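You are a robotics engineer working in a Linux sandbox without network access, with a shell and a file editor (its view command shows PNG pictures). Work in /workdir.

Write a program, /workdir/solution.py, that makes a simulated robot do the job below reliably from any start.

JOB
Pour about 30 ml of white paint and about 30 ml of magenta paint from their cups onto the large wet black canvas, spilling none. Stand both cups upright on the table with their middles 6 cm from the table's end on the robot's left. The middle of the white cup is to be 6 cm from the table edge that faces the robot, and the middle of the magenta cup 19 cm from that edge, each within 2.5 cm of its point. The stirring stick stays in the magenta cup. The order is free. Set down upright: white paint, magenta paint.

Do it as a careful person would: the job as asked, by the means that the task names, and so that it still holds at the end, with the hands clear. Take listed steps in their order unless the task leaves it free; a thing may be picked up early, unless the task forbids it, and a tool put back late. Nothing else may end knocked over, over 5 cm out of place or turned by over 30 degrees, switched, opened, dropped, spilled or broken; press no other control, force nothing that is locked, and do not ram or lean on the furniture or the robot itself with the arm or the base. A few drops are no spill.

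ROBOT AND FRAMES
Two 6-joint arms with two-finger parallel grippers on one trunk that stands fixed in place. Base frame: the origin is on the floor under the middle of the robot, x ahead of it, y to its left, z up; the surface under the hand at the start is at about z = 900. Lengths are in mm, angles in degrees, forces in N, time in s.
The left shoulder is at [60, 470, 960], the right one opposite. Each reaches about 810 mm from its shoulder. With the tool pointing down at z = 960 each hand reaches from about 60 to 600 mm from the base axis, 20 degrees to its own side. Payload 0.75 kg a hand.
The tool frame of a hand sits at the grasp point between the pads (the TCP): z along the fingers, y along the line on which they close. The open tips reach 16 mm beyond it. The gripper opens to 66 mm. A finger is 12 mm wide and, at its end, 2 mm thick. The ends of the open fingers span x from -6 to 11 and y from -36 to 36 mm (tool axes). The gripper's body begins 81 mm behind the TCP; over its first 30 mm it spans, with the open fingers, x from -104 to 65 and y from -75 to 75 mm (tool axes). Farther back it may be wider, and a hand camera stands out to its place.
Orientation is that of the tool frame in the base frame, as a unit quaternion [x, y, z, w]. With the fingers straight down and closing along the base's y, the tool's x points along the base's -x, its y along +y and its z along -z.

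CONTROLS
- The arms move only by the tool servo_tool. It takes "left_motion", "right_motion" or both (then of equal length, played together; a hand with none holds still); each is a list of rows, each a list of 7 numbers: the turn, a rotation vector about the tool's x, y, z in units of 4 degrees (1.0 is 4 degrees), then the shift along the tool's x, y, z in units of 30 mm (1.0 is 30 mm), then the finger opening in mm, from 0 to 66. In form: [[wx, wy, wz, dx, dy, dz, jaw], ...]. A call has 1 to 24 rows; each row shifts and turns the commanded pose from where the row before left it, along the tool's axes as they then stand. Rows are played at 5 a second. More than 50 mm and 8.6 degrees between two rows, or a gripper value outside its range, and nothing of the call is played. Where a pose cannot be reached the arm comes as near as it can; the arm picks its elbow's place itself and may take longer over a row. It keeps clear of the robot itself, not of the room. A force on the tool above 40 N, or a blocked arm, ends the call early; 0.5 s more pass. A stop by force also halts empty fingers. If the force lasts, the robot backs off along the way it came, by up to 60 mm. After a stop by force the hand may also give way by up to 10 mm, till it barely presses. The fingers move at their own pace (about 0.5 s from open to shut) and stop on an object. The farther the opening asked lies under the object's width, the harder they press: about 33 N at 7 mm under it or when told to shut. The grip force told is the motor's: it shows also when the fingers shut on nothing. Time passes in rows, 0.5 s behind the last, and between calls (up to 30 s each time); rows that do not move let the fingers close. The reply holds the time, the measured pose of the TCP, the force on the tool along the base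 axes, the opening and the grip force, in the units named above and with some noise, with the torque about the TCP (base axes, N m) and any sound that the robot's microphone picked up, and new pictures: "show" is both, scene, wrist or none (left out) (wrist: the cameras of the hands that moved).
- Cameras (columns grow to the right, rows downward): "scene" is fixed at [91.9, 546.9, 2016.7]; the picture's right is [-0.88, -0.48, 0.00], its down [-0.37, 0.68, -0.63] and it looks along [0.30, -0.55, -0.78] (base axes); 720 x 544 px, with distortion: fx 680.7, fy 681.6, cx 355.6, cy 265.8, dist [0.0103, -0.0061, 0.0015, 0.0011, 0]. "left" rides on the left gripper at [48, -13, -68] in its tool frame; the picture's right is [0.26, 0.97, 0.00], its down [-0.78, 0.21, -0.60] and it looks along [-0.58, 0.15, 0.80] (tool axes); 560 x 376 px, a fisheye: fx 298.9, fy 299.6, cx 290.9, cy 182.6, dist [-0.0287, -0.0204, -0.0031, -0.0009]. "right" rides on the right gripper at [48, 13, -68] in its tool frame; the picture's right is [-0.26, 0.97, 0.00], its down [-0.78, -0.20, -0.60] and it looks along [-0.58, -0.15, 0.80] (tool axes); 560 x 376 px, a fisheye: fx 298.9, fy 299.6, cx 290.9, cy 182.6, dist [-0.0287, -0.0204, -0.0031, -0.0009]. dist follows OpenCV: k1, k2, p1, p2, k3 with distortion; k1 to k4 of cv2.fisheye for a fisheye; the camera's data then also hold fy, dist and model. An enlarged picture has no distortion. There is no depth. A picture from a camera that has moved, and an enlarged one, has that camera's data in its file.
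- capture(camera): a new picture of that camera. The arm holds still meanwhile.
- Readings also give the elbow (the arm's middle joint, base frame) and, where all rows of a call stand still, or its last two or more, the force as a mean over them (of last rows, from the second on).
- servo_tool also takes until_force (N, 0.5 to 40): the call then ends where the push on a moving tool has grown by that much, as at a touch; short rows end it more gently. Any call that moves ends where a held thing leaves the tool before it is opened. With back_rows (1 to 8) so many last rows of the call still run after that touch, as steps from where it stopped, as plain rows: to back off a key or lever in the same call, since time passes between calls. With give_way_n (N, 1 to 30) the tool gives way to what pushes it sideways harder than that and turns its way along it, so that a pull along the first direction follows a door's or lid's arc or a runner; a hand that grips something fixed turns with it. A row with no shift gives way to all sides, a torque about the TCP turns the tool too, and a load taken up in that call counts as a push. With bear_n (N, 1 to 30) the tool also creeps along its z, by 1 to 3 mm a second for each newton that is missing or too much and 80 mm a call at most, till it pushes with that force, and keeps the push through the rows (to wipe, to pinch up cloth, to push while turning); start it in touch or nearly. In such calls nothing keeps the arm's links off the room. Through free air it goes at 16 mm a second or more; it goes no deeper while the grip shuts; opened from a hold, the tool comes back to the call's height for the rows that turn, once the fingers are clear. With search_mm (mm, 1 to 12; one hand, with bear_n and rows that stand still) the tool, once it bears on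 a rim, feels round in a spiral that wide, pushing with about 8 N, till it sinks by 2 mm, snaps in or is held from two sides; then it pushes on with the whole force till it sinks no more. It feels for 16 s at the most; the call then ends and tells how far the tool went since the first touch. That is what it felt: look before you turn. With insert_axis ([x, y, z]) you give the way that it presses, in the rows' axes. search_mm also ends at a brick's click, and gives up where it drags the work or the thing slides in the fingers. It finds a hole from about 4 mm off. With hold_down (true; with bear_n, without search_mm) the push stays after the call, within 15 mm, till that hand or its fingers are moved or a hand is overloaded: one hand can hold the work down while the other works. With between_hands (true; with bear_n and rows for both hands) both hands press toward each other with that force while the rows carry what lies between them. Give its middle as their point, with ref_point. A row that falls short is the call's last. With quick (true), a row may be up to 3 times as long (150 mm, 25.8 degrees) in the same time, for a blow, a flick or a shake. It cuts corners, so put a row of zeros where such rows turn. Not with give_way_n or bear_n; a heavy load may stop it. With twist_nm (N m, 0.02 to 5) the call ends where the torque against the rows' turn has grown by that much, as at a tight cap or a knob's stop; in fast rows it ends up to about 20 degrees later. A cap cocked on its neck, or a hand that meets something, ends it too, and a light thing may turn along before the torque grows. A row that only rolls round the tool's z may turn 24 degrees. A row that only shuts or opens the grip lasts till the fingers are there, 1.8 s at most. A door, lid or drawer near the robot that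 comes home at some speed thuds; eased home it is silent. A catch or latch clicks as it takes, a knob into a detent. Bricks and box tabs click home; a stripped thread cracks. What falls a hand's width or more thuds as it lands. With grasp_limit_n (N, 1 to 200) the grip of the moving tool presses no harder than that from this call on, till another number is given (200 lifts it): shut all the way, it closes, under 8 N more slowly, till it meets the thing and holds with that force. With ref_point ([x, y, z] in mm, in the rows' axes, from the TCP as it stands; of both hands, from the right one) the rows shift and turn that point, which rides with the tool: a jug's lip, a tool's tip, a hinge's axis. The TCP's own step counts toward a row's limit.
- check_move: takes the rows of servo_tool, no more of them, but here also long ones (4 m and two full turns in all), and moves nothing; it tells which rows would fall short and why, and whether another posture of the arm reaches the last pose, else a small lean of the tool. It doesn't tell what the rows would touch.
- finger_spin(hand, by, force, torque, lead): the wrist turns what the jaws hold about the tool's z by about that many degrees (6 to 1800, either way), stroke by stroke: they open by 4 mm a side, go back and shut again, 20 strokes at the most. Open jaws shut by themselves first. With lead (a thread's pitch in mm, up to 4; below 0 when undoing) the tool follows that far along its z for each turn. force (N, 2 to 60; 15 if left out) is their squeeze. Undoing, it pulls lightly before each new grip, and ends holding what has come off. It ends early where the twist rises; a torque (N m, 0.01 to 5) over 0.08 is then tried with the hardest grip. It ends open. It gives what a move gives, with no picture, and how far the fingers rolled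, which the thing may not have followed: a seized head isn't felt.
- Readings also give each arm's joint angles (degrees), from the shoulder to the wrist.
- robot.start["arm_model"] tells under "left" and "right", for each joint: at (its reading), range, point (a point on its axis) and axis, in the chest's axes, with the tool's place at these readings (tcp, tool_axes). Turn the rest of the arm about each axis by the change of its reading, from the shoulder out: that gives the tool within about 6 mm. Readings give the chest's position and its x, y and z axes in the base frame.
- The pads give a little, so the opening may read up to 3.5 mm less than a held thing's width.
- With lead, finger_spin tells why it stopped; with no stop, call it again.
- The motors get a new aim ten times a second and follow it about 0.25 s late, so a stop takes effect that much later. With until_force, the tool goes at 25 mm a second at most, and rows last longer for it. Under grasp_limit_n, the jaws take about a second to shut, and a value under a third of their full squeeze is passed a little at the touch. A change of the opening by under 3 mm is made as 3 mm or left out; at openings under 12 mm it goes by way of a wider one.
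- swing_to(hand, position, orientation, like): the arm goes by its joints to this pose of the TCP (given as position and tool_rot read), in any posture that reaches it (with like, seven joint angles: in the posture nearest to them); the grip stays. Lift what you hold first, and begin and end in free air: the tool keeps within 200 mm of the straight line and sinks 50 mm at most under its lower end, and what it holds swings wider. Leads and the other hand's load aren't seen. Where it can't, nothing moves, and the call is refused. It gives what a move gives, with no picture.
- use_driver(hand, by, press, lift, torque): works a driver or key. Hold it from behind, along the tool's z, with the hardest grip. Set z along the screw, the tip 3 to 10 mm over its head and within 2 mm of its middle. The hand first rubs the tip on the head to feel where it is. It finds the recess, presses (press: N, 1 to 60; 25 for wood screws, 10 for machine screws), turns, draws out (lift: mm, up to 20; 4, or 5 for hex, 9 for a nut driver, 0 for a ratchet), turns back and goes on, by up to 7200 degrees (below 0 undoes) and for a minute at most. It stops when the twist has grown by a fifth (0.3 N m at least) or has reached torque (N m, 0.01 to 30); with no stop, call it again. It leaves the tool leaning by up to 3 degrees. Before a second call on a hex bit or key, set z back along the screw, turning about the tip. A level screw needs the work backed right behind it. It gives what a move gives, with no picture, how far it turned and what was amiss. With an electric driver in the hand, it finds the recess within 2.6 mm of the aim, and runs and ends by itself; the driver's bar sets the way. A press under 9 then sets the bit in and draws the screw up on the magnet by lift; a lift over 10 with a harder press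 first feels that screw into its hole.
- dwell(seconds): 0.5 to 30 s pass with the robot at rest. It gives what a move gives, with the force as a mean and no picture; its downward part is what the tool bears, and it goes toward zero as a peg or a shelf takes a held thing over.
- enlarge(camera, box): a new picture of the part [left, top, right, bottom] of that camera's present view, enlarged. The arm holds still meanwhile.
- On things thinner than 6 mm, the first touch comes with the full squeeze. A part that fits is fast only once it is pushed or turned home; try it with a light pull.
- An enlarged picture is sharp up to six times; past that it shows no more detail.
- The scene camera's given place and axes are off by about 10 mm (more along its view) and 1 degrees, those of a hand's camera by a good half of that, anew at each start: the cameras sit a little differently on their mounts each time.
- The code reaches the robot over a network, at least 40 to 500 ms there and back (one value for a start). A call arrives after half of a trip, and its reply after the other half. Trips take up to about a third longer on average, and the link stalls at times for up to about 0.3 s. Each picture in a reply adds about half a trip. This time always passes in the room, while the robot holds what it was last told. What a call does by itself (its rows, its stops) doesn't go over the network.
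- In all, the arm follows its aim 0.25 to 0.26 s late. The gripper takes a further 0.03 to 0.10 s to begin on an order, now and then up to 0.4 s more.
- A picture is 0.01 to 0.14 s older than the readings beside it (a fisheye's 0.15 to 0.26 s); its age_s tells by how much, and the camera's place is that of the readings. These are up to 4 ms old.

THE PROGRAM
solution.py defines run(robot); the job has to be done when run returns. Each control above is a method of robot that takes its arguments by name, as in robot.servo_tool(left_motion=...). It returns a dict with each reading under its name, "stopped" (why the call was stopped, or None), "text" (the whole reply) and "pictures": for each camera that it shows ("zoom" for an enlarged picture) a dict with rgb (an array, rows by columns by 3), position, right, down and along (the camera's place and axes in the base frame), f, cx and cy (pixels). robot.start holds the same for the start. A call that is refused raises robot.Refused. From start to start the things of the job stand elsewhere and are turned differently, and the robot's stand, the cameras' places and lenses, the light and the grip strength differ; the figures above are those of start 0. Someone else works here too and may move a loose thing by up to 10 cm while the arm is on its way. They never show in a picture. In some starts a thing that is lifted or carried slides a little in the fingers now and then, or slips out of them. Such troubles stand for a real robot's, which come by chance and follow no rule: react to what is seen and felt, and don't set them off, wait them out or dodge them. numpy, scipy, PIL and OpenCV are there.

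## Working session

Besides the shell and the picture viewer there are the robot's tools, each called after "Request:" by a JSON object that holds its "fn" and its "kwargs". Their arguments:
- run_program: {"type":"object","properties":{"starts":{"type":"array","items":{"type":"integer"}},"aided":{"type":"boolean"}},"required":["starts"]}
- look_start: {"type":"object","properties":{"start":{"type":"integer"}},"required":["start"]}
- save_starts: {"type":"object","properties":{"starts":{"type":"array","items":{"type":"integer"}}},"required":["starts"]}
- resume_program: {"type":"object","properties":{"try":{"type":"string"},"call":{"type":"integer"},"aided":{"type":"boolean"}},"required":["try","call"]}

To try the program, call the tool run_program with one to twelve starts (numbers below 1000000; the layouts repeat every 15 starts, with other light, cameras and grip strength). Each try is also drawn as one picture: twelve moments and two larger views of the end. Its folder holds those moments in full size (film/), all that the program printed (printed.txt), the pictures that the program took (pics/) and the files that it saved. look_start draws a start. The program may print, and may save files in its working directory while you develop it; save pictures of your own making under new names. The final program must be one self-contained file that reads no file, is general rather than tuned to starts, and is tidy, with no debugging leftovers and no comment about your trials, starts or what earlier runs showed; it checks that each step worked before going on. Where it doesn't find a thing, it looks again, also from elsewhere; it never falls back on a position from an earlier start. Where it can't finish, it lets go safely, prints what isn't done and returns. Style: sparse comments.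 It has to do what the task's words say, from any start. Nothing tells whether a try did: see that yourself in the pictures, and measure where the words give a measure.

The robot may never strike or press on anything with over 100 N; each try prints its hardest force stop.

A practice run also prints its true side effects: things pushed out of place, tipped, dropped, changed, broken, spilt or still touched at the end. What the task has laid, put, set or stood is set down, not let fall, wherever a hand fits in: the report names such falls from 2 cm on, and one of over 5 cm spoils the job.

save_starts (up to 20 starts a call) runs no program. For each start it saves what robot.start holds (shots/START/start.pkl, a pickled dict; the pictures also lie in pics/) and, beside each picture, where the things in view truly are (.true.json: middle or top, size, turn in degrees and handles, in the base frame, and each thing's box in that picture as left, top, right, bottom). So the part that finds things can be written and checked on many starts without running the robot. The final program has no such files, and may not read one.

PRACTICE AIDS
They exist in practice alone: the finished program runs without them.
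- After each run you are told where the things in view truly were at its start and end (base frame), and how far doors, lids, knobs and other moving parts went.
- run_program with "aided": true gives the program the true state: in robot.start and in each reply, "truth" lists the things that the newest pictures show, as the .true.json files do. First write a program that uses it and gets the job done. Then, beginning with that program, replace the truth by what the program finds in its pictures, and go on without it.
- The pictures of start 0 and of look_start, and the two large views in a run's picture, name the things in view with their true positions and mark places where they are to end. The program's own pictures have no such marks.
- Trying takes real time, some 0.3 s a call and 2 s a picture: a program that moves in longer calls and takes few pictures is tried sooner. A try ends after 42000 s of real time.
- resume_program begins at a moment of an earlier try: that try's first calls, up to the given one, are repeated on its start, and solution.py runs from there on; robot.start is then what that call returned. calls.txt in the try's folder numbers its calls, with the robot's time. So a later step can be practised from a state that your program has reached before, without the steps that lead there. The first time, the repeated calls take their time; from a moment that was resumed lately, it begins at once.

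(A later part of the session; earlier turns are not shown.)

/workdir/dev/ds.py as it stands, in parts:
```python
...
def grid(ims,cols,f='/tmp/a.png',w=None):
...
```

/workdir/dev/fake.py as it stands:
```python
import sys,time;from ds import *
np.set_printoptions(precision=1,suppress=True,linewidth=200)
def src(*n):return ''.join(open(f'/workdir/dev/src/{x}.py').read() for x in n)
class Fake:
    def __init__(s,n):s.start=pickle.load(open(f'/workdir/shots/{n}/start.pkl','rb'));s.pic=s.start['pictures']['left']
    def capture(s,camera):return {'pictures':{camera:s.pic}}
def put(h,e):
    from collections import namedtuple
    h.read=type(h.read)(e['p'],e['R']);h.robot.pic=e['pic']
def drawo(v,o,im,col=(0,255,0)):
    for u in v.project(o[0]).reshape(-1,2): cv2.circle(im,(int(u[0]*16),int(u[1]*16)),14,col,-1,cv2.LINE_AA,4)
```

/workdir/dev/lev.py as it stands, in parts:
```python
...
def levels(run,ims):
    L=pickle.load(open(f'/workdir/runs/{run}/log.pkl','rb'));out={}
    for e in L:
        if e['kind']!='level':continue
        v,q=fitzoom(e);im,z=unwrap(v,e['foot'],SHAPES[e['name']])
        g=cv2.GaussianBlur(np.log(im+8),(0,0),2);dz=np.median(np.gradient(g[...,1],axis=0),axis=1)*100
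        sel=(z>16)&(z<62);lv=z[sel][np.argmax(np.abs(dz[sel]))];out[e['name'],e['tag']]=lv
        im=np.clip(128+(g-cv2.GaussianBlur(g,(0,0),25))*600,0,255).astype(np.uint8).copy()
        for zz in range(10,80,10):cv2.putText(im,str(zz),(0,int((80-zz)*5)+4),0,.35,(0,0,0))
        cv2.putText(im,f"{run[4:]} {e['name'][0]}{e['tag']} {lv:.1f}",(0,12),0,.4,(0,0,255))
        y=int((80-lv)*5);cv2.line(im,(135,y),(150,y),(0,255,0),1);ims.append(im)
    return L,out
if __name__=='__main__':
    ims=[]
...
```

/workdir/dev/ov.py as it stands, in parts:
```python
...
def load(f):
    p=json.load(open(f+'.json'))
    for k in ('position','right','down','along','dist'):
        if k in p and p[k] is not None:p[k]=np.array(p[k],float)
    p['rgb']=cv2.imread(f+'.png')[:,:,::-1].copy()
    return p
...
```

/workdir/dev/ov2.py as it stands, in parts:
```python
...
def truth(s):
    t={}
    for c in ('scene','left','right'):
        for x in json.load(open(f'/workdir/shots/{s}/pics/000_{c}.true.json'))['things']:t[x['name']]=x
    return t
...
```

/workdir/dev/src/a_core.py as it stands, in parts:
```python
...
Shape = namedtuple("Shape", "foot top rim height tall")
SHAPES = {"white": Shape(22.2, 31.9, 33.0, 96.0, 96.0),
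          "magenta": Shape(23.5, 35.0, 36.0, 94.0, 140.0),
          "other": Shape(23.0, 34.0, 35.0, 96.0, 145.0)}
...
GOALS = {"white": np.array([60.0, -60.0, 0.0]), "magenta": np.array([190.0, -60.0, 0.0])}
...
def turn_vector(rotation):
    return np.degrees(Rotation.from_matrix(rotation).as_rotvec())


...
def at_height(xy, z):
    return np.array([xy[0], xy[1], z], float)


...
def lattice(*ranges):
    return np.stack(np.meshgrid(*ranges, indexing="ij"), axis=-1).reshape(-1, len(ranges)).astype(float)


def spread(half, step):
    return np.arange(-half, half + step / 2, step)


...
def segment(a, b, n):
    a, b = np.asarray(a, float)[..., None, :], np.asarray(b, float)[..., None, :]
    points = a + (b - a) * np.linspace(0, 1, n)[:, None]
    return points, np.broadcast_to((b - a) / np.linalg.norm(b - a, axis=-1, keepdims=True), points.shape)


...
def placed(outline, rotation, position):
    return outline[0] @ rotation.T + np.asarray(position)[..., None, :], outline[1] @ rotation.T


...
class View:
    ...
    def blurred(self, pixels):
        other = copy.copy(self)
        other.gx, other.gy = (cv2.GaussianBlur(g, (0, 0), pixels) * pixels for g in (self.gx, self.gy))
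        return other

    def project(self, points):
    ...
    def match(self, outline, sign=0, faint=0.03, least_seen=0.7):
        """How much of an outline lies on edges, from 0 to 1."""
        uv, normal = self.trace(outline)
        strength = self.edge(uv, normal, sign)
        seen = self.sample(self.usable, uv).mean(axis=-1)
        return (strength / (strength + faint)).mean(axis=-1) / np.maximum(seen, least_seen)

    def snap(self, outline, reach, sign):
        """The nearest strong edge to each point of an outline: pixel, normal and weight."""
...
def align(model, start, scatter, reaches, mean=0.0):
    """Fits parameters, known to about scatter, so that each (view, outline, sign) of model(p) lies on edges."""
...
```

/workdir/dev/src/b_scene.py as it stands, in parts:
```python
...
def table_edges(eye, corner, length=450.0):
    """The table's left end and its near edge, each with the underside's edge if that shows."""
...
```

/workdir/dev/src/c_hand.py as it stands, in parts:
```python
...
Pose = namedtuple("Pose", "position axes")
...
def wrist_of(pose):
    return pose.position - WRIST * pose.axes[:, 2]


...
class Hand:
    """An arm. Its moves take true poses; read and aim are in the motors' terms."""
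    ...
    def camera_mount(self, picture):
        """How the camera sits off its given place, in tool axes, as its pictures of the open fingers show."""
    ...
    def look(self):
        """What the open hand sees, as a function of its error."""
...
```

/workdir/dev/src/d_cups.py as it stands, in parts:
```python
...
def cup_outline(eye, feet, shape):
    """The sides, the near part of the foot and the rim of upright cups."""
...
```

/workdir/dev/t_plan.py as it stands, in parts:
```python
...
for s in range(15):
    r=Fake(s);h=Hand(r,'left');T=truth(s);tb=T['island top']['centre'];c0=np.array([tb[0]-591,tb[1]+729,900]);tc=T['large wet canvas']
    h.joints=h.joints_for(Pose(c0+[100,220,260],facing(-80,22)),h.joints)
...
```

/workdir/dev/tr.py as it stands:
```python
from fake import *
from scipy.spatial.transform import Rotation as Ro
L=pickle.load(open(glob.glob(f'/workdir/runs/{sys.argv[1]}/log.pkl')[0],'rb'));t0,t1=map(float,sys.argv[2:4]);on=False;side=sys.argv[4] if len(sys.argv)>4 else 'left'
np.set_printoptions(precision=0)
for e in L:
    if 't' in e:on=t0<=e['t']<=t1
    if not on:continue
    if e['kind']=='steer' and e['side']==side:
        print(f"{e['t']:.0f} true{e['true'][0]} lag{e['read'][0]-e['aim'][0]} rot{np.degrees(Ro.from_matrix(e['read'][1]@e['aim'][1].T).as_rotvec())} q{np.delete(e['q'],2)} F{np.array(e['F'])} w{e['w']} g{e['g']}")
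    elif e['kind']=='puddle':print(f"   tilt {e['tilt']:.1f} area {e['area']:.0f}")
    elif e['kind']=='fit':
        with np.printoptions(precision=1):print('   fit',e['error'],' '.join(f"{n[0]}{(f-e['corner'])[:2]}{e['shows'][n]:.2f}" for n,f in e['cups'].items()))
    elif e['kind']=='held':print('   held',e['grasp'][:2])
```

View /workdir/runs/013_start3/film.png

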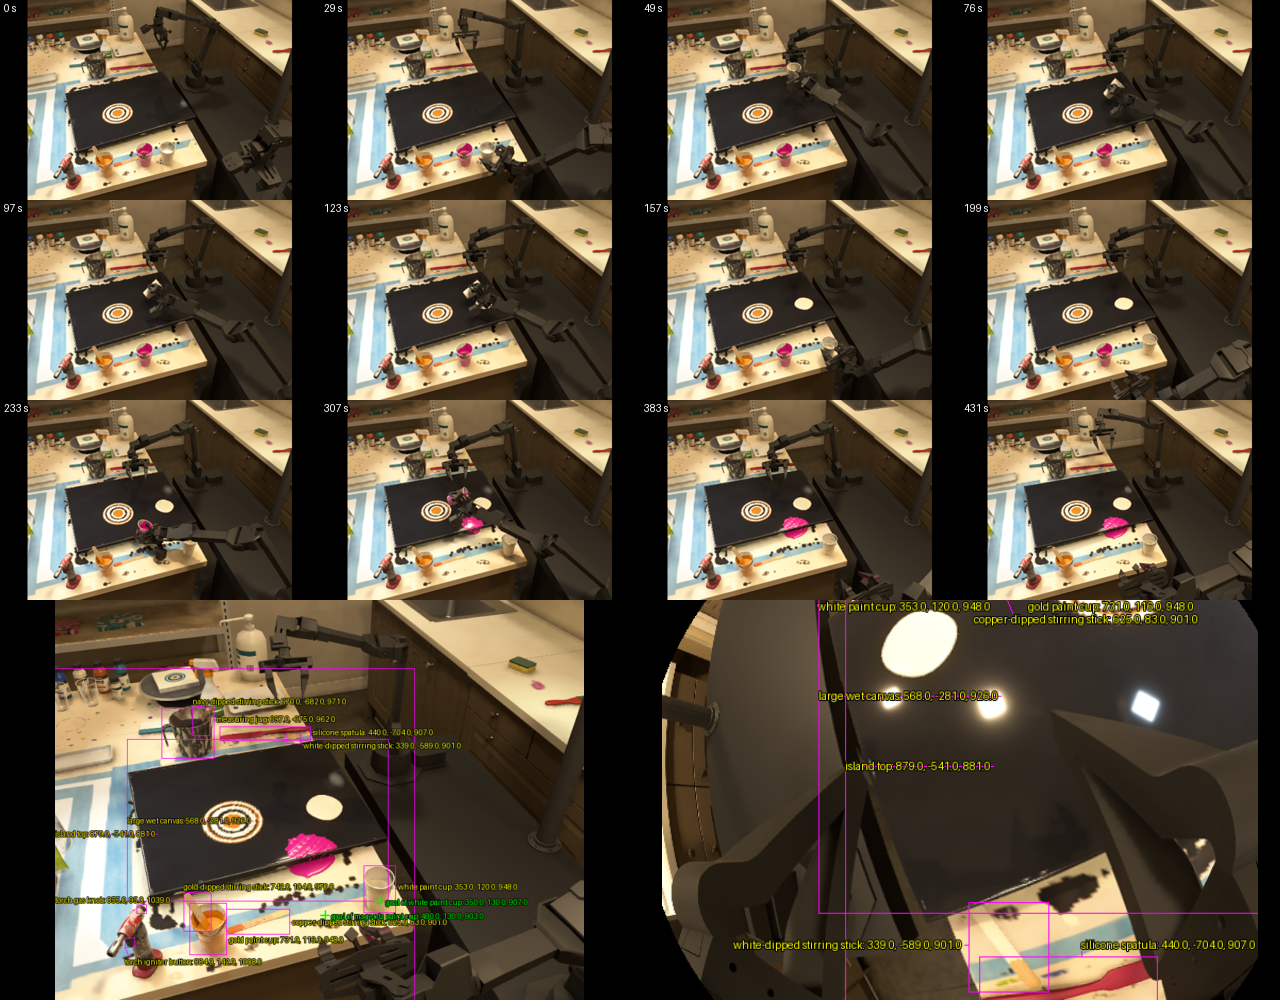

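```bash
cd /workdir/dev; cat > rp.py <<'E'
import os
from fake import *
exec(src('a_core','b_scene','c_hand','d_cups','e_plan','f_job'))
def corner_of(n):
    tb=truth(n%15)['island top']['centre'];return np.array([tb[0]-591,tb[1]+729,900.])
def looks(run):
    "yields (index, sight, read, fit entry, picture entry) for each fitted left look"
    n=int(run.split('start')[1]);L=pickle.load(open(f'/workdir/runs/{run}/log.pkl','rb'));r=Fake(n%15);h=Hand(r,'left');out=[]
    for i,e in enumerate(L):
        if e['kind']=='pic' and e['side']=='left':
            h.read=Pose(*e['read']);r.pic=e['pic'];sight=h.look()
            if L[i+1]['kind']=='fit':out.append((i,sight,h.read,L[i+1],e))
    return L,out
def overlay(v,c,cups,text=''):
    im=np.clip(v.colour*200,0,255).astype(np.uint8)
    for n,f in cups.items():drawo(v,cup_outline(v.eye,f,SHAPES[n]),im,{'white':(0,255,0),'magenta':(0,255,255),'other':(0,0,255)}[n])
    for o in table_edges(v.eye,c):drawo(v,placed(o,np.eye(3),c),im)
    cv2.putText(im,text,(5,290),0,.5,(255,255,0));return im[:300]
if __name__=='__main__':
    ims=[]
    for run,sel in (('013_start4',[0,1]),('013_start5',[3,4,5,6,7,8,9])):
        L,o=looks(run)
        for k in sel:
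            i,sight,read,f,e=o[k];ims.append(overlay(sight(f['error']),f['corner'],f['cups'],f"{run} t{e['t']:.0f} "+' '.join(f"{n[0]}{q:.2f}" for n,q in f['shows'].items())))
    grid(ims,3)
    T=truth(0)
    for n in T:
        if 'cup' in n:print(n,T[n]['size'],T[n]['centre'])
E
python rp.py; grep -l "gold paint" ../shots/*/pics/*.true.json | head -1; python tr.py 013_start5 165 235 | cut -c1-150 | tail -32
```

```text
white paint cup [66.0, 66.0, 96.0] [415.0, 203.0, 948.0]
magenta paint cup [72.0, 72.0, 94.0] [559.0, 166.0, 947.0]
174 true[ 240.  552. 1019.] lag[-70. 148.   6.] rot[3. 0. 8.] q[-67.  -4. 133.  55. 105.  41.] F[ -2. -10.  -1.] w66.0 g0.1
175 true[271. 532. 966.] lag[-65. 160.   5.] rot[ 3. -0.  8.] q[-59.  16. 135.  62. 104.  24.] F[0. 3. 4.] w66.0 g0.0
178 true[330. 430. 956.] lag[-51. 167.   0.] rot[ 3. -0.  8.] q[-34.  18. 138.  80.  96.  24.] F[-4. -1.  5.] w66.0 g0.0
180 true[342. 393. 957.] lag[-43. 168.  -2.] rot[ 3. -0.  8.] q[-25.  18. 138.  86.  94.  24.] F[4. 4. 3.] w66.0 g0.0
181 true[339. 380. 956.] lag[-41. 168.  -5.] rot[3. 0. 8.] q[-23.  18. 140.  88.  93.  23.] F[ 7.  6. -4.] w66.0 g0.0
184 true[ 327.  675. 1170.] lag[-86. 158.   9.] rot[2. 0. 8.] q[-59.  16.  72.  65. 125.  77.] F[ -8. -16.  -7.] w66.0 g0.1
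187 true[ 403.  583. 1151.] lag[-68. 174.  -3.] rot[2. 1. 8.] q[-43.  15.  78.  66. 113.  79.] F[12. 11.  4.] w66.0 g0.1
188 true[ 417.  541. 1152.] lag[-60. 176.  -7.] rot[2. 2. 8.] q[-37.  13.  81.  67. 109.  80.] F[14. 12.  4.] w66.0 g0.0
   fit [  1.6   2.6  -1.8 -19.7  20.6   7.2] m[287.7 -79.6]0.63 w[ 49.8 -66.5]0.40 o[463.9 -69.5]0.62
193 true[499. 545. 961.] lag[-65. 191.   2.] rot[3. 1. 8.] q[-32.  36.  96.  85.  95.  45.] F[-12.  -6.   4.] w66.0 g0.3
197 true[563. 421. 952.] lag[-46. 200.  -7.] rot[3. 1. 8.] q[-15.  43.  87.  94.  87.  48.] F[-16.  -2.   4.] w66.0 g0.0
198 true[570. 375. 956.] lag[-39. 201.  -9.] rot[3. 1. 8.] q[-9. 43. 86. 97. 85. 48.] F[-18.  -1.   4.] w66.0 g0.0
199 true[570. 361. 957.] lag[-35. 201. -10.] rot[3. 0. 8.] q[-8. 43. 86. 98. 84. 48.] F[-3.  1.  3.] w66.0 g0.0
202 true[ 511.  556. 1000.] lag[-62. 189. -17.] rot[2. 2. 8.] q[-31.  32.  83.  72.  93.  62.] F[-0. -2. -7.] w66.0 g0.0
203 true[518. 537. 992.] lag[-60. 194. -13.] rot[2. 2. 8.] q[-28.  32.  85.  72.  90.  61.] F[14. 10. -2.] w66.0 g0.1
206 true[ 578.  408. 1006.] lag[-42. 199.  -9.] rot[3. 0. 8.] q[-12.  37.  75.  78.  82.  66.] F[-18.  -4.   1.] w66.0 g0.0
208 true[ 582.  364. 1004.] lag[-37. 200. -12.] rot[3. 1. 8.] q[-7. 38. 74. 80. 80. 68.] F[-19.  -1.   1.] w66.0 g0.0
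209 true[ 583.  350. 1007.] lag[-34. 200. -10.] rot[3. 0. 8.] q[-6. 38. 74. 81. 79. 68.] F[-9. -1.  3.] w66.0 g0.1
   fit [  0.3   0.3  -2.9 -14.4  16.8  11.7] m[282.4 -75.5]0.35
212 true[593. 289. 963.] lag[-25. 203. -11.] rot[3. 0. 8.] q[ 1. 43. 75. 83. 71. 65.] F[3. 1. 5.] w66.0 g0.1
   fit [  0.1   0.5  -3.6 -12.7   8.3  13.3] m[280.7 -76. ]0.34
214 true[589. 262. 957.] lag[-21. 203. -12.] rot[3. 0. 8.] q[ 3. 43. 76. 85. 69. 64.] F[3. 1. 4.] w66.0 g0.1
215 true[589. 246. 949.] lag[-22. 203. -16.] rot[3. 1. 8.] q[ 5. 43. 76. 85. 67. 64.] F[-18.   3.   3.] w66.0 g0.0
217 true[596. 221. 944.] lag[-19. 205. -19.] rot[4. 1. 8.] q[ 8. 46. 73. 86. 64. 64.] F[-19.   4.   5.] w66.0 g0.1
220 true[598. 220. 944.] lag[-17. 204. -19.] rot[3. 0. 8.] q[ 8. 46. 72. 86. 64. 65.] F[-12.   2.   4.] w47.5 g4.7
223 true[598. 220. 944.] lag[-17. 204. -19.] rot[3. 0. 8.] q[ 8. 46. 72. 86. 64. 65.] F[-12.   1.   3.] w65.5 g0.1
224 true[587. 264. 937.] lag[-22. 199. -35.] rot[3. 2. 8.] q[ 3. 44. 77. 85. 68. 63.] F[21. -3. -8.] w65.5 g0.1
228 true[495. 581. 999.] lag[-70. 186.  -5.] rot[2. 1. 8.] q[-36.  33.  83.  68.  95.  62.] F[-6. -7. -4.] w65.5 g0.0
230 true[ 332.  681. 1157.] lag[-81. 163.  -3.] rot[1. 1. 8.] q[-59.  16.  76.  61. 123.  72.] F[ 0. -2. -8.] w65.5 g0.1
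233 true[ 403.  578. 1157.] lag[-66. 173.  -5.] rot[2. 2. 8.] q[-41.  12.  81.  64. 112.  76.] F[12. 14.  4.] w65.5 g0.1
234 true[ 416.  538. 1157.] lag[-59. 174.  -8.] rot[2. 2. 8.] q[-36.  11.  84.  65. 108.  77.] F[13. 12.  4.] w65.5 g0.0
   fit [  1.7   2.4  -1.7 -21.5  18.7   7.4] m[287.4 -78.4]0.69 w[ 49.7 -66.5]0.38
```

View /tmp/a.png

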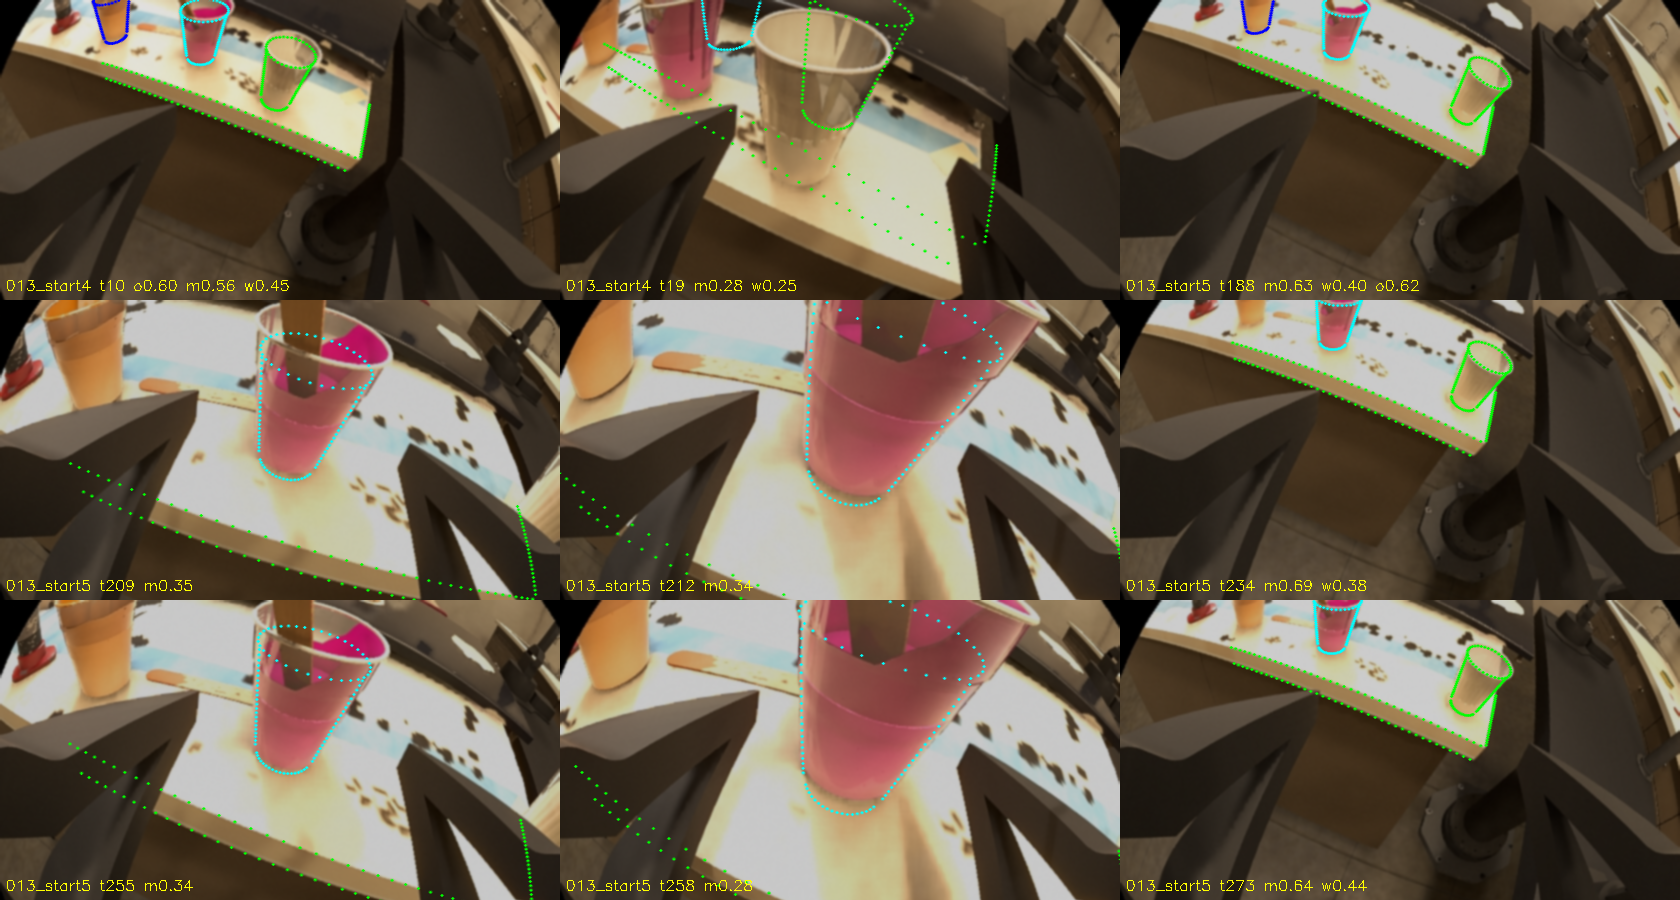

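```bash
cd /workdir/dev; cat > gt.py <<'E'
from rp import *
# true cup places (x,y): start, after white put, after magenta put
END={'012_start0':((348,179),(470,181)),'013_start1':((346,124),None),'013_start2':((350,177),None),'013_start3':((353,120),None),'013_start4':(None,None),'013_start5':((388,232),None),'013_start7':((350,177),(478,177))}
def dataset():
    out=[]
    for run,(w1,m1) in END.items():
        n=int(run.split('start')[1]);L,o=looks(run);T=truth(n%15);c0=corner_of(n)
        for i,sight,read,f,e in o:
            held=[x['name'] for x in L[:i] if x['kind']=='held']
            if run=='013_start5' and e['t']>213:continue
            if run=='013_start4' and e['t']>40:continue
            w=w1 if 'white' in held else T['white paint cup']['centre'];m=m1 if 'magenta' in held else T['magenta paint cup']['centre']
            if m is None:continue
            d=f['corner']-c0
            cups={'white':at_height(w,900)+d,'magenta':at_height(m,900)+d,'other':f['corner']+[443,-72,0]}
            out.append(dict(run=run,t=e['t'],sight=sight,read=read,f=f,cups=cups,c=f['corner'],d=d,survey=read.position[2]>1060))
    return out
def gmodel(x,e,S=SHAPES,names=GOALS):
    v=x['sight'](e)
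    return [(v,cup_outline(v.eye,x['cups'][n],S[n]),0) for n in names]+[(v,placed(o,np.eye(3),x['c']),1) for o in table_edges(v.eye,x['c'])]
def gq(x,e):return sum(v.match(o,s,.03,.7) for v,o,s in gmodel(x,e))
if __name__=='__main__':
    X=dataset();rng=np.random.default_rng(0);G={};ims=[]
    for x in X:
        e0=x['f']['error'];c=[]
        for k in range(14):
            e=e0+np.r_[rng.normal(size=3)*2*(k>0),0,0,0];sh=lattice(spread(30,4),spread(30,4),spread(24,4));v=x['sight'](e).blurred(3)
            sc=sum(v.match(placed(tuple(a[::2] for a in o),np.eye(3),-sh),s,.06) for _,o,s in gmodel(x,e));c.append((sc.max(),e+np.r_[0,0,0,sh[sc.argmax()]]))
        c.sort(key=lambda a:-a[0]);e=max((align(lambda p:gmodel(x,p),e,np.array([6,6,6,30,30,30.]),[12,8,5,3,3]) for _,e in c[:4]),key=lambda e:gq(x,e))
        G[x['run'],x['t']]=e;print(x['run'],round(x['t']),'S' if x['survey'] else 'c',e-np.r_[0,0,0,x['d']],f'q {gq(x,e):.2f}','| was',e0-np.r_[0,0,0,x['d']],flush=True)
        ims.append(overlay(x['sight'](e),x['c'],x['cups'],f"{x['run']} {x['t']:.0f}"))
    pickle.dump(G,open('gt.pkl','wb'));grid(ims[:42],6,w=330)
E
time python gt.py
```

```text
012_start0 10 S [ 1.5  2.4  0.2  5.6 -9.6  7.2] q 2.97 | was [-0.1  2.1  0.4  5.1  6.9  6.9]
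012_start0 18 c [ 0.4  1.   0.5 -4.  -3.   4.7] q 2.16 | was [ 0.3  2.1 -0.3  5.4 -0.1  7.4]
012_start0 21 c [-0.   1.6  0.1  0.2 -2.2  3.1] q 2.11 | was [ 0.5  2.4 -0.4  5.1 -2.7  5.7]
012_start0 165 S [ 1.3  4.1 -1.1 27.4 -7.1  9.9] q 2.52 | was [-0.5  2.   0.4  4.8 10.7  6.2]
012_start0 182 c [ 2.4  2.   0.1  0.4 -8.5  8.7] q 1.41 | was [0.1 1.8 0.3 7.2 1.  4.5]
012_start0 185 c [ 3.4  2.5 -3.9  6.  29.3  6.3] q 0.95 | was [ 0.5  2.4 -0.1  7.7 -1.7  2.9]
012_start0 325 S [-0.1  1.1  1.  -6.9  8.8  9.6] q 2.17 | was [-0.6  1.9  0.4  4.2 12.6  7.3]
013_start1 11 S [  3.6   1.1  -3.2  19.9 -18.6  10.7] q 2.87 | was [ 1.7 -0.4 -2.   4.5 -0.3  6.2]
013_start1 22 c [ 2.5 -1.2 -2.8  4.3 -9.9  8.2] q 2.17 | was [ 1.8 -0.6 -3.1 10.1 -6.4  8.9]
013_start1 26 c [ 2.2 -0.8 -2.5  3.1 -8.2  8.3] q 1.78 | was [ 1.4 -0.9 -3.   8.6 -5.9  7.4]
013_start1 222 S [  3.9   0.5  -2.8  11.7 -18.7  12.2] q 2.94 | was [ 1.9 -0.4 -2.   2.8 -1.2  5.3]
013_start1 244 c [  3.1  -0.9  -3.2   6.4 -11.2   8.9] q 1.87 | was [ 2.1 -1.3 -2.6  5.8 -7.3  6.9]
013_start1 248 c [ 1.2 -3.  -2.6  0.5 -6.4 -1.2] q 1.10 | was [ 2.  -2.6 -2.4  5.5 -7.5  4.7]
013_start2 10 S [-0.5 -2.4 -0.3  0.6 -2.2  9. ] q 2.96 | was [-0.7 -1.8 -0.6  6.3 -3.1  5.8]
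013_start2 20 c [-0.4 -1.5  1.2  4.6  1.9  6.1] q 2.43 | was [ 0.3 -1.2  0.8  5.5 -1.3  8.9]
013_start2 24 c [-0.3 -1.2  1.6  4.8  3.4  5.5] q 2.18 | was [ 0.4 -0.9  1.3  4.6  1.6  7.6]
013_start2 208 S [-0.2 -2.3 -0.5  3.2 -3.7 12.8] q 2.97 | was [-0.9 -2.1 -0.6  4.8 -1.4  6.4]
013_start2 229 c [-1.5 -2.2  1.2 -1.8  7.5  3.6] q 1.82 | was [ 0.  -1.6  1.   2.7  2.   9.3]
013_start2 232 c [-0.3 -0.5  0.8  5.5  4.7  7.1] q 1.13 | was [ 0.  -1.6  1.4  2.9  3.6  7.3]
013_start3 10 S [ 0.7 -1.3  0.7  0.9 -6.8 11.8] q 2.94 | was [ 0.3 -1.4  0.7 -1.  -6.9  5.9]
013_start3 20 c [ 1.5 -0.3  2.2  0.  -4.3  5.8] q 1.81 | was [ 1.6 -0.1  2.1 -0.8 -4.1  6.8]
013_start3 23 c [ 1.4 -0.9  2.8 -2.  -0.9  2.8] q 1.69 | was [ 1.7 -0.2  2.5 -1.6 -0.6  6.1]
013_start3 180 S [ 0.5 -1.5  0.7  0.9 -6.3 11. ] q 2.96 | was [ 0.1 -1.8  0.9 -3.8 -6.8  6.1]
013_start3 201 c [-0.7 -0.6  1.5  0.6  4.   0.1] q 1.93 | was [ 0.8 -0.9  1.9 -4.6  0.1  8.1]
013_start3 204 c [ 0.8 -0.3  1.8  0.6  3.   7.9] q 1.24 | was [ 0.9 -0.6  2.  -4.2  2.4  8.2]
013_start4 10 S [  3.2   5.1  -1.5   7.5 -11.  -12.1] q 2.98 | was [  1.9   2.5   0.4 -14.   16.3   4.1]
013_start4 19 c [  3.1   7.7   0.  -14.5  44.4 -17.9] q 0.98 | was [  3.6   4.3   0.8 -15.4  21.5   2.1]
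013_start4 28 S [  2.9   5.2  -1.7   6.3 -10.3 -13.3] q 2.97 | was [  1.7   2.8  -0.  -13.6  14.6   4. ]
013_start4 36 c [  1.5   3.9  -1.4 -13.1  52.8 -20.6] q 1.27 | was [  3.5   4.7   0.8 -15.1  19.1   2.8]
013_start5 10 S [  4.3   3.3  -2.2   8.8 -19.1  10.4] q 2.89 | was [ 2.3  2.6 -1.7  3.1  2.1  7.8]
013_start5 19 c [  3.6   0.9  -4.6   7.9 -16.2   6.4] q 1.67 | was [ 2.   1.2 -4.9  7.3 -6.3  9.6]
013_start5 22 c [  2.9   0.7  -4.9   7.1 -13.4   5.8] q 1.57 | was [  2.4  -0.1  -4.5  10.7 -10.8   7.6]
013_start5 188 S [  4.4   3.3  -2.5  10.1 -20.4  13.2] q 2.89 | was [ 1.6  2.6 -1.8  6.3  9.6  7.2]
013_start5 209 c [  3.8   2.4  -4.4  11.6 -16.2   2.1] q 1.17 | was [ 0.3  0.3 -2.9 11.6  5.8 11.7]
013_start5 212 c [  3.1   0.8  -3.9   4.4 -12.6  11. ] q 0.83 | was [ 0.1  0.5 -3.6 13.3 -2.7 13.3]
013_start7 10 S [ 0.7  0.7  1.8  1.1 -7.1  9.3] q 2.92 | was [ 0.6  0.7  1.7  0.8 -8.8  5.1]
013_start7 19 c [ 1.7  0.8  2.7 -4.  -6.   8.8] q 1.80 | was [ 1.6  1.6  2.1 -1.3 -4.3  9.3]
013_start7 23 c [ 1.2  1.   2.9 -5.9  0.2  7. ] q 1.70 | was [ 1.9  2.1  2.3 -2.8 -1.8  9.2]
013_start7 153 S [ 1.   0.1  2.1 -6.8 -9.2 12.4] q 2.94 | was [ 0.3  0.7  1.7  0.7 -6.6  6.1]
013_start7 164 c [ 1.4  1.3  2.  -0.6 -1.4 10.3] q 1.63 | was [ 1.5  1.5  2.1 -1.2 -2.7  9.6]
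013_start7 167 c [1.  2.6 1.9 0.5 1.7 7.3] q 1.05 | was [ 1.5  2.2  2.1 -1.5  0.2  8.3]
013_start7 279 S [  1.6   0.3   2.   -3.9 -14.2  14.7] q 2.94 | was [ 0.3  0.5  1.9 -1.3 -5.9  6.2]
real	2m3.182s
user	2m6.004s
sys	0m3.454s
```

View /tmp/a.png

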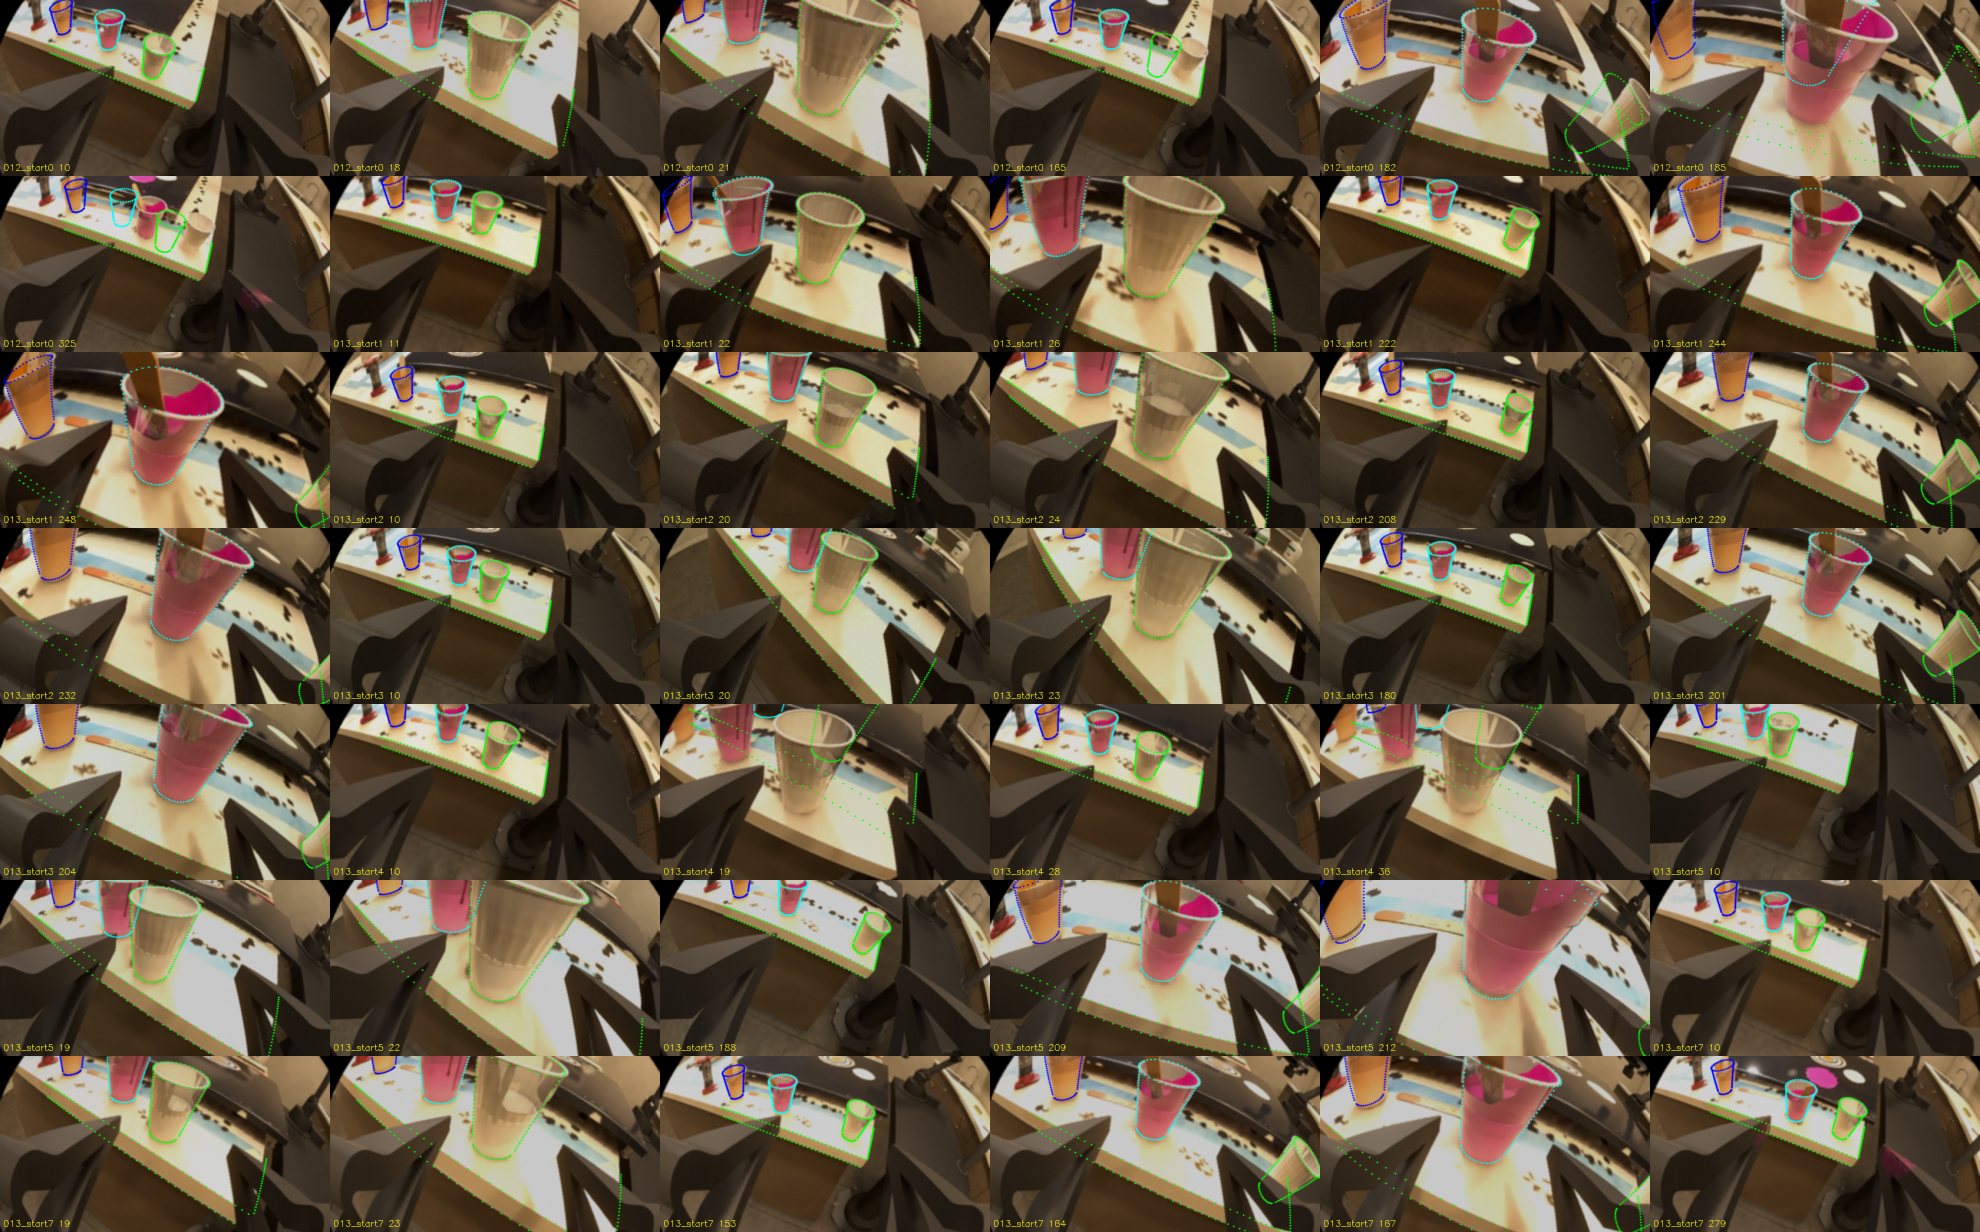

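```bash
cd /workdir/dev; sed -i "s/held=\[x\['name'\] for x in L\[:i\] if x\['kind'\]=='held'\]/held=[x['name'] for x in L[:i] if x['kind']=='puddle']/" gt.py
cat > /tmp/t.py <<'E'
import sys;sys.path.insert(0,'/workdir/dev')
from gt import *
M,MP=pickle.load(open('fin.pkl','rb'))
for run in END:
    n=int(run.split('start')[1]);L=pickle.load(open(f'/workdir/runs/{run}/log.pkl','rb'));r=Fake(n);out=[]
    for first in(0,1):
        h=Hand(r,'left')
        if first:h.snaps=[r.start['pictures']['left']['rgb']]
        for e in [e for e in L if e['kind']=='pic' and e['side']=='left'][:3]:
            h.read=Pose(*e['read']);m=h.camera_mount(e['pic']);out.append(m[3:]+h.read.axes.T@(e['pic']['position']-h.read.position)-[48,-13,-68])
    print(run,MP[n][3:] if n in MP else '',*out)
X=dataset();G=pickle.load(open('gt.pkl','rb'))
for x in X:
    if not x['survey'] or x['t']>100:continue
    e0=G[x['run'],x['t']];row=[]
    for length in(450,800):
      for names in(['white','magenta'],['white','magenta','other']):
        def model(p):
            v=x['sight'](p[:6]);return [(v,cup_outline(v.eye,at_height(p[6+2*i:8+2*i],900),SHAPES[n]),0) for i,n in enumerate(names)]+[(v,placed(o,np.eye(3),x['c']),1) for o in table_edges(v.eye,x['c'],length)]
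        p0=np.r_[e0,np.ravel([x['cups'][n][:2] for n in names])];p=align(model,p0,np.r_[[5]*3,[50]*(len(p0)-3)],[5,4,3,3,3],p0);row.append((p-p0)[[0,1,4,5,6,7,8,9]])
    print(x['run'][4:],*row)
E
python /tmp/t.py
```

```text
012_start0  [ 2.2  1.2 -0.8] [ 2.1  1.1 -0.7] [ 2.1  1.2 -0.6] [ 2.2  1.3 -0.6] [ 2.2  1.3 -0.6] [ 2.2  1.4 -0.5]
013_start1 [ 3.9  1.7 -0.5] [ 4.1  1.7 -1.2] [ 3.9  1.6 -0.5] [ 3.9  1.7 -0.5] [ 4.2  1.9 -0.9] [ 4.   1.8 -0.5] [ 4.   1.8 -0.4]
013_start2 [ 4.3 -5.4 -5.8] [ 4.4 -5.5 -6.5] [ 4.3 -5.6 -6.2] [ 4.3 -5.6 -6.1] [ 4.5 -5.3 -6.3] [ 4.5 -5.3 -6. ] [ 4.5 -5.4 -5.9]
013_start3 [ 4.2 -2.3 -3.8] [ 4.3 -2.2 -4.4] [ 4.2 -2.3 -4.1] [ 4.1 -2.3 -4. ] [ 4.3 -2.1 -4.1] [ 4.3 -2.2 -4. ] [ 4.3 -2.2 -3.9]
013_start4 [-5.4  4.1 10.4] [-5.2  3.8 10.2] [-5.3  4.  10.6] [-5.3  3.9 10.7] [-5.2  3.9 10.5] [-5.2  3.9 10.6] [-5.3  4.  10.7]
013_start5 [-7.9 -1.4  5.4] [-8.  -1.4  5.1] [-8.  -1.3  5.3] [-8.  -1.4  5.5] [-8.  -1.4  5.3] [-7.9 -1.2  5.3] [-8.  -1.3  5.4]
013_start7 [-0.4 -1.6 -2.3] [-0.5 -1.7 -3.1] [-0.5 -1.8 -2.7] [-0.6 -1.8 -2.6] [-0.3 -1.4 -2.7] [-0.3 -1.5 -2.5] [-0.3 -1.6 -2.5]
start0 [  1.7   0.5 -12.5   8.2  -0.6  -2.   -6.7   1.3] [ 1.1  0.3 -8.7  5.2 -0.5 -1.6 -5.1  0.3] [  1.7   0.4 -12.6   8.5  -0.6  -2.1  -6.6   1.2] [ 0.8  0.2 -7.3  2.5 -0.8 -1.2 -4.9 -0.2]
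start1 [  1.7   0.5 -11.3  11.5   0.2  -1.6  -4.6   1.2] [ 1.2  0.7 -7.7  9.4  1.2 -2.3 -3.2  0.9] [  1.9   0.5 -12.2  12.8   0.2  -1.8  -4.7   1. ] [ 1.4  0.7 -8.6 10.9  1.2 -2.2 -3.3  0.9]
start2 [ 0.  -0.4  0.2  1.4  0.2 -1.6  2.7 -4.9] [-0.7  0.1  5.3 -3.3  1.3 -0.7  3.3 -5.2] [-0.  -0.4  0.4  0.9  0.2 -1.4  2.6 -4.8] [-0.8 -0.1  5.7 -4.1  1.  -0.6  3.4 -5.3]
start3 [ 1.2  0.5 -8.3  7.3  0.1 -1.7 -3.4  0.2] [-0.7 -0.2  4.  -5.6  0.3 -0.6  0.3 -3.8] [ 1.1  0.5 -8.1  7.  -0.  -1.7 -3.4  0.3] [-0.8 -0.2  4.4 -6.3  0.1 -0.6  0.4 -4. ]
start4 [  1.6   0.5 -10.6  10.2  -0.1  -2.6  -2.7  -2. ] [ 1.4  0.1 -9.7  8.7 -1.  -2.5 -2.8 -2.4] [ 1.2  0.1 -8.5  6.6 -1.  -2.1 -3.2 -1.9] [ 1.  -0.5 -7.7  5.9 -2.2 -2.1 -2.9 -2.5]
start4 [  1.8  -0.5 -12.6  10.4  -2.4  -1.2  -4.5  -2.2] [ 0.8 -0.5 -6.7  3.7 -2.1 -1.2 -3.6 -2.5] [ 1.  -0.4 -7.7  4.8 -2.  -1.2 -4.  -2. ] [ 0.7 -0.7 -6.4  2.7 -2.5 -1.1 -3.8 -2.3]
start5 [ 0.3 -0.1  1.2  5.9  3.3 -2.9  3.7 -2.7] [-0.2 -0.1  6.6  5.5  6.  -3.6  6.5 -3.4] [ 0.2 -0.1  1.4  5.7  3.4 -2.9  3.8 -2.7] [-0.3 -0.2  6.2  4.3  5.1 -3.2  5.8 -3.2]
start7 [  1.6   0.8 -11.8   9.7   0.1  -2.   -6.2   1.4] [ 1.1  0.5 -7.6  6.5  0.6 -2.  -5.1  0.7] [  1.8   0.7 -12.7  10.8   0.   -2.2  -6.2   1.2] [ 1.2  0.5 -8.1  7.4  0.6 -2.1 -5.   0.7]
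```

```bash
cd /workdir/dev; cat > /tmp/t.py <<'E'
import sys;sys.path.insert(0,'/workdir/dev')
import gt;from gt import *
import rp
X=dataset();G=pickle.load(open('gt.pkl','rb'))
X=[x for x in X if gq(x,G[x['run'],x['t']])>1.55 and not(x['run']=='012_start0' and x['t']>100)]
print(len(X));E=np.array([G[x['run'],x['t']] for x in X]);K=np.array([38,22.2,31.9,33,96,23.5,35,36,94,0,0.]);K0=K.copy()
def mod(x,e,K):
    v=x['sight'](e);S={'white':Shape(*K[1:5],96),'magenta':Shape(*K[5:9],140)};c=x['c']
    return [(v,cup_outline(v.eye,x['cups'][n],S[n]),0) for n in S]+[(v,segment(c+[450,K[9],0],c+[8,K[9],0],40),1),(v,segment(c+[450,0,-K[0]],c+[8,0,-K[0]],40),1),(v,segment(c+[K[10],-6,0],c+[K[10],-125,0],24),1)]
from scipy.sparse import lil_matrix
for reach in(4,3,3):
    M=[[v.snap(o,reach,s) for v,o,s in mod(x,e,K)] for x,e in zip(X,E)]
    def res(i,e,K):
        d=np.concatenate([((v.project(o[0])-uv)*n).sum(1)*w for (v,o,_),(uv,n,w) in zip(mod(X[i],e,K),M[i])]);return np.r_[d/np.sqrt(np.sqrt(1+4*d*d)),(e-np.r_[0,0,0,X[i]['d']])/[5,5,5,10,10,10]]
    f=lambda p:np.concatenate([res(i,p[11+6*i:17+6*i],p[:11]) for i in range(len(X))]+[(p[:11]-K0)/3])
    n=len(res(0,E[0],K));Sp=lil_matrix((n*len(X)+11,11+6*len(X)));Sp[:,:11]=1
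    for i in range(len(X)):Sp[n*i:n*i+n,11+6*i:17+6*i]=1
    r=least_squares(f,np.r_[K,E.ravel()],jac_sparsity=Sp,max_nfev=25,x_scale='jac');K=r.x[:11];E=r.x[11:].reshape(-1,6);print(K,r.cost)
for x,e in zip(X,E):print(x['run'][4:],round(x['t']),'S' if x['survey'] else 'c',e-np.r_[0,0,0,x['d']])
HE=pickle.load(open('he1.pkl','rb'))
for k in('s2','w1','m1'):
    q,p,R,tcp,R2=HE[4,k];print(k,turn_vector(R2@R.T),wrist_of(Pose(tcp,R2))-wrist_of(Pose(p,R)))
E
time python /tmp/t.py
```

```text
30
[37.3 21.6 33.2 34.5 98.  22.1 36.1 36.8 97.   0.3 -0.9] 813.823396825793
[37.1 21.3 33.6 35.  97.9 21.9 36.6 37.  97.7  0.4 -0.9] 659.6153058350931
[37.1 21.2 33.8 35.2 97.9 21.9 36.8 36.6 98.1  0.5 -0.9] 635.1881728325504
start0 10 S [ 0.5  2.1  0.3  2.1 -2.1  3.1]
start0 18 c [-0.6  1.3  0.3 -3.3  2.   3. ]
start0 21 c [-0.2  1.4  0.2 -1.1 -1.2  3.2]
start1 11 S [ 2.  -0.  -2.4  6.4 -7.6  0.1]
start1 22 c [ 1.1 -1.6 -2.6  2.4 -4.6  4.4]
start1 26 c [ 0.9 -1.7 -2.8  3.2 -4.7  5. ]
start1 222 S [ 2.2 -0.2 -2.3  3.6 -8.   1.4]
start1 244 c [ 2.2 -1.9 -2.5  1.6 -6.6  9. ]
start2 10 S [-1.7 -2.6 -0.1 -2.2  6.3  2.3]
start2 20 c [-1.2 -1.7  1.3  2.8  5.2  4.2]
start2 24 c [-0.8 -1.5  1.7  3.   5.2  4.9]
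start2 208 S [-1.5 -2.7 -0.1 -2.1  5.1  4.4]
start2 229 c [-1.4 -3.2  2.2 -8.9  8.3  6.5]
start3 10 S [-0.9 -1.6  0.9 -2.8  4.1  2.5]
start3 20 c [-0.2  0.5  1.7  0.3  4.6  5.4]
start3 23 c [ 0.  -1.2  2.9 -4.8  2.3 -0.3]
start3 180 S [-1.1 -1.8  0.9 -2.6  4.3  1.7]
start3 201 c [-0.9 -1.3  2.3 -4.5  6.8  3.3]
start4 10 S [  3.6   4.7  -1.3   3.7 -11.   -5.5]
start4 28 S [  3.5   4.8  -1.6   3.4 -11.   -4.9]
start5 10 S [  3.2   3.3  -2.2   8.5 -11.2   4.4]
start5 19 c [ 2.1  1.  -4.8  6.7 -9.9  4.1]
start5 22 c [  1.9   0.1  -4.6   4.6 -10.7   3.6]
start5 188 S [  3.1   3.1  -2.3   6.7 -12.5   3.9]
start7 10 S [-0.9  0.1  2.2 -6.   4.3  0. ]
start7 19 c [ 0.1  1.3  2.4 -3.2  2.1  5.3]
start7 23 c [-0.1  1.   2.9 -7.1  3.8  4.2]
start7 153 S [-0.5 -0.1  2.3 -8.6  1.1  3.9]
start7 164 c [ 0.4  0.3  3.  -9.3  2.5  8.4]
start7 279 S [-0.2 -0.1  2.3 -8.1 -0.1  5.7]
s2 [ 5.8  2.7 -1.6] [ -1.1 -19.6   3.5]
w1 [ 2.7  0.4 -2. ] [-3.8 -9.7 -1.9]
m1 [ 5.8  3.7 -4.8] [  8.9 -24.5   2.7]
real	0m52.873s
user	0m50.021s
sys	0m2.730s
```

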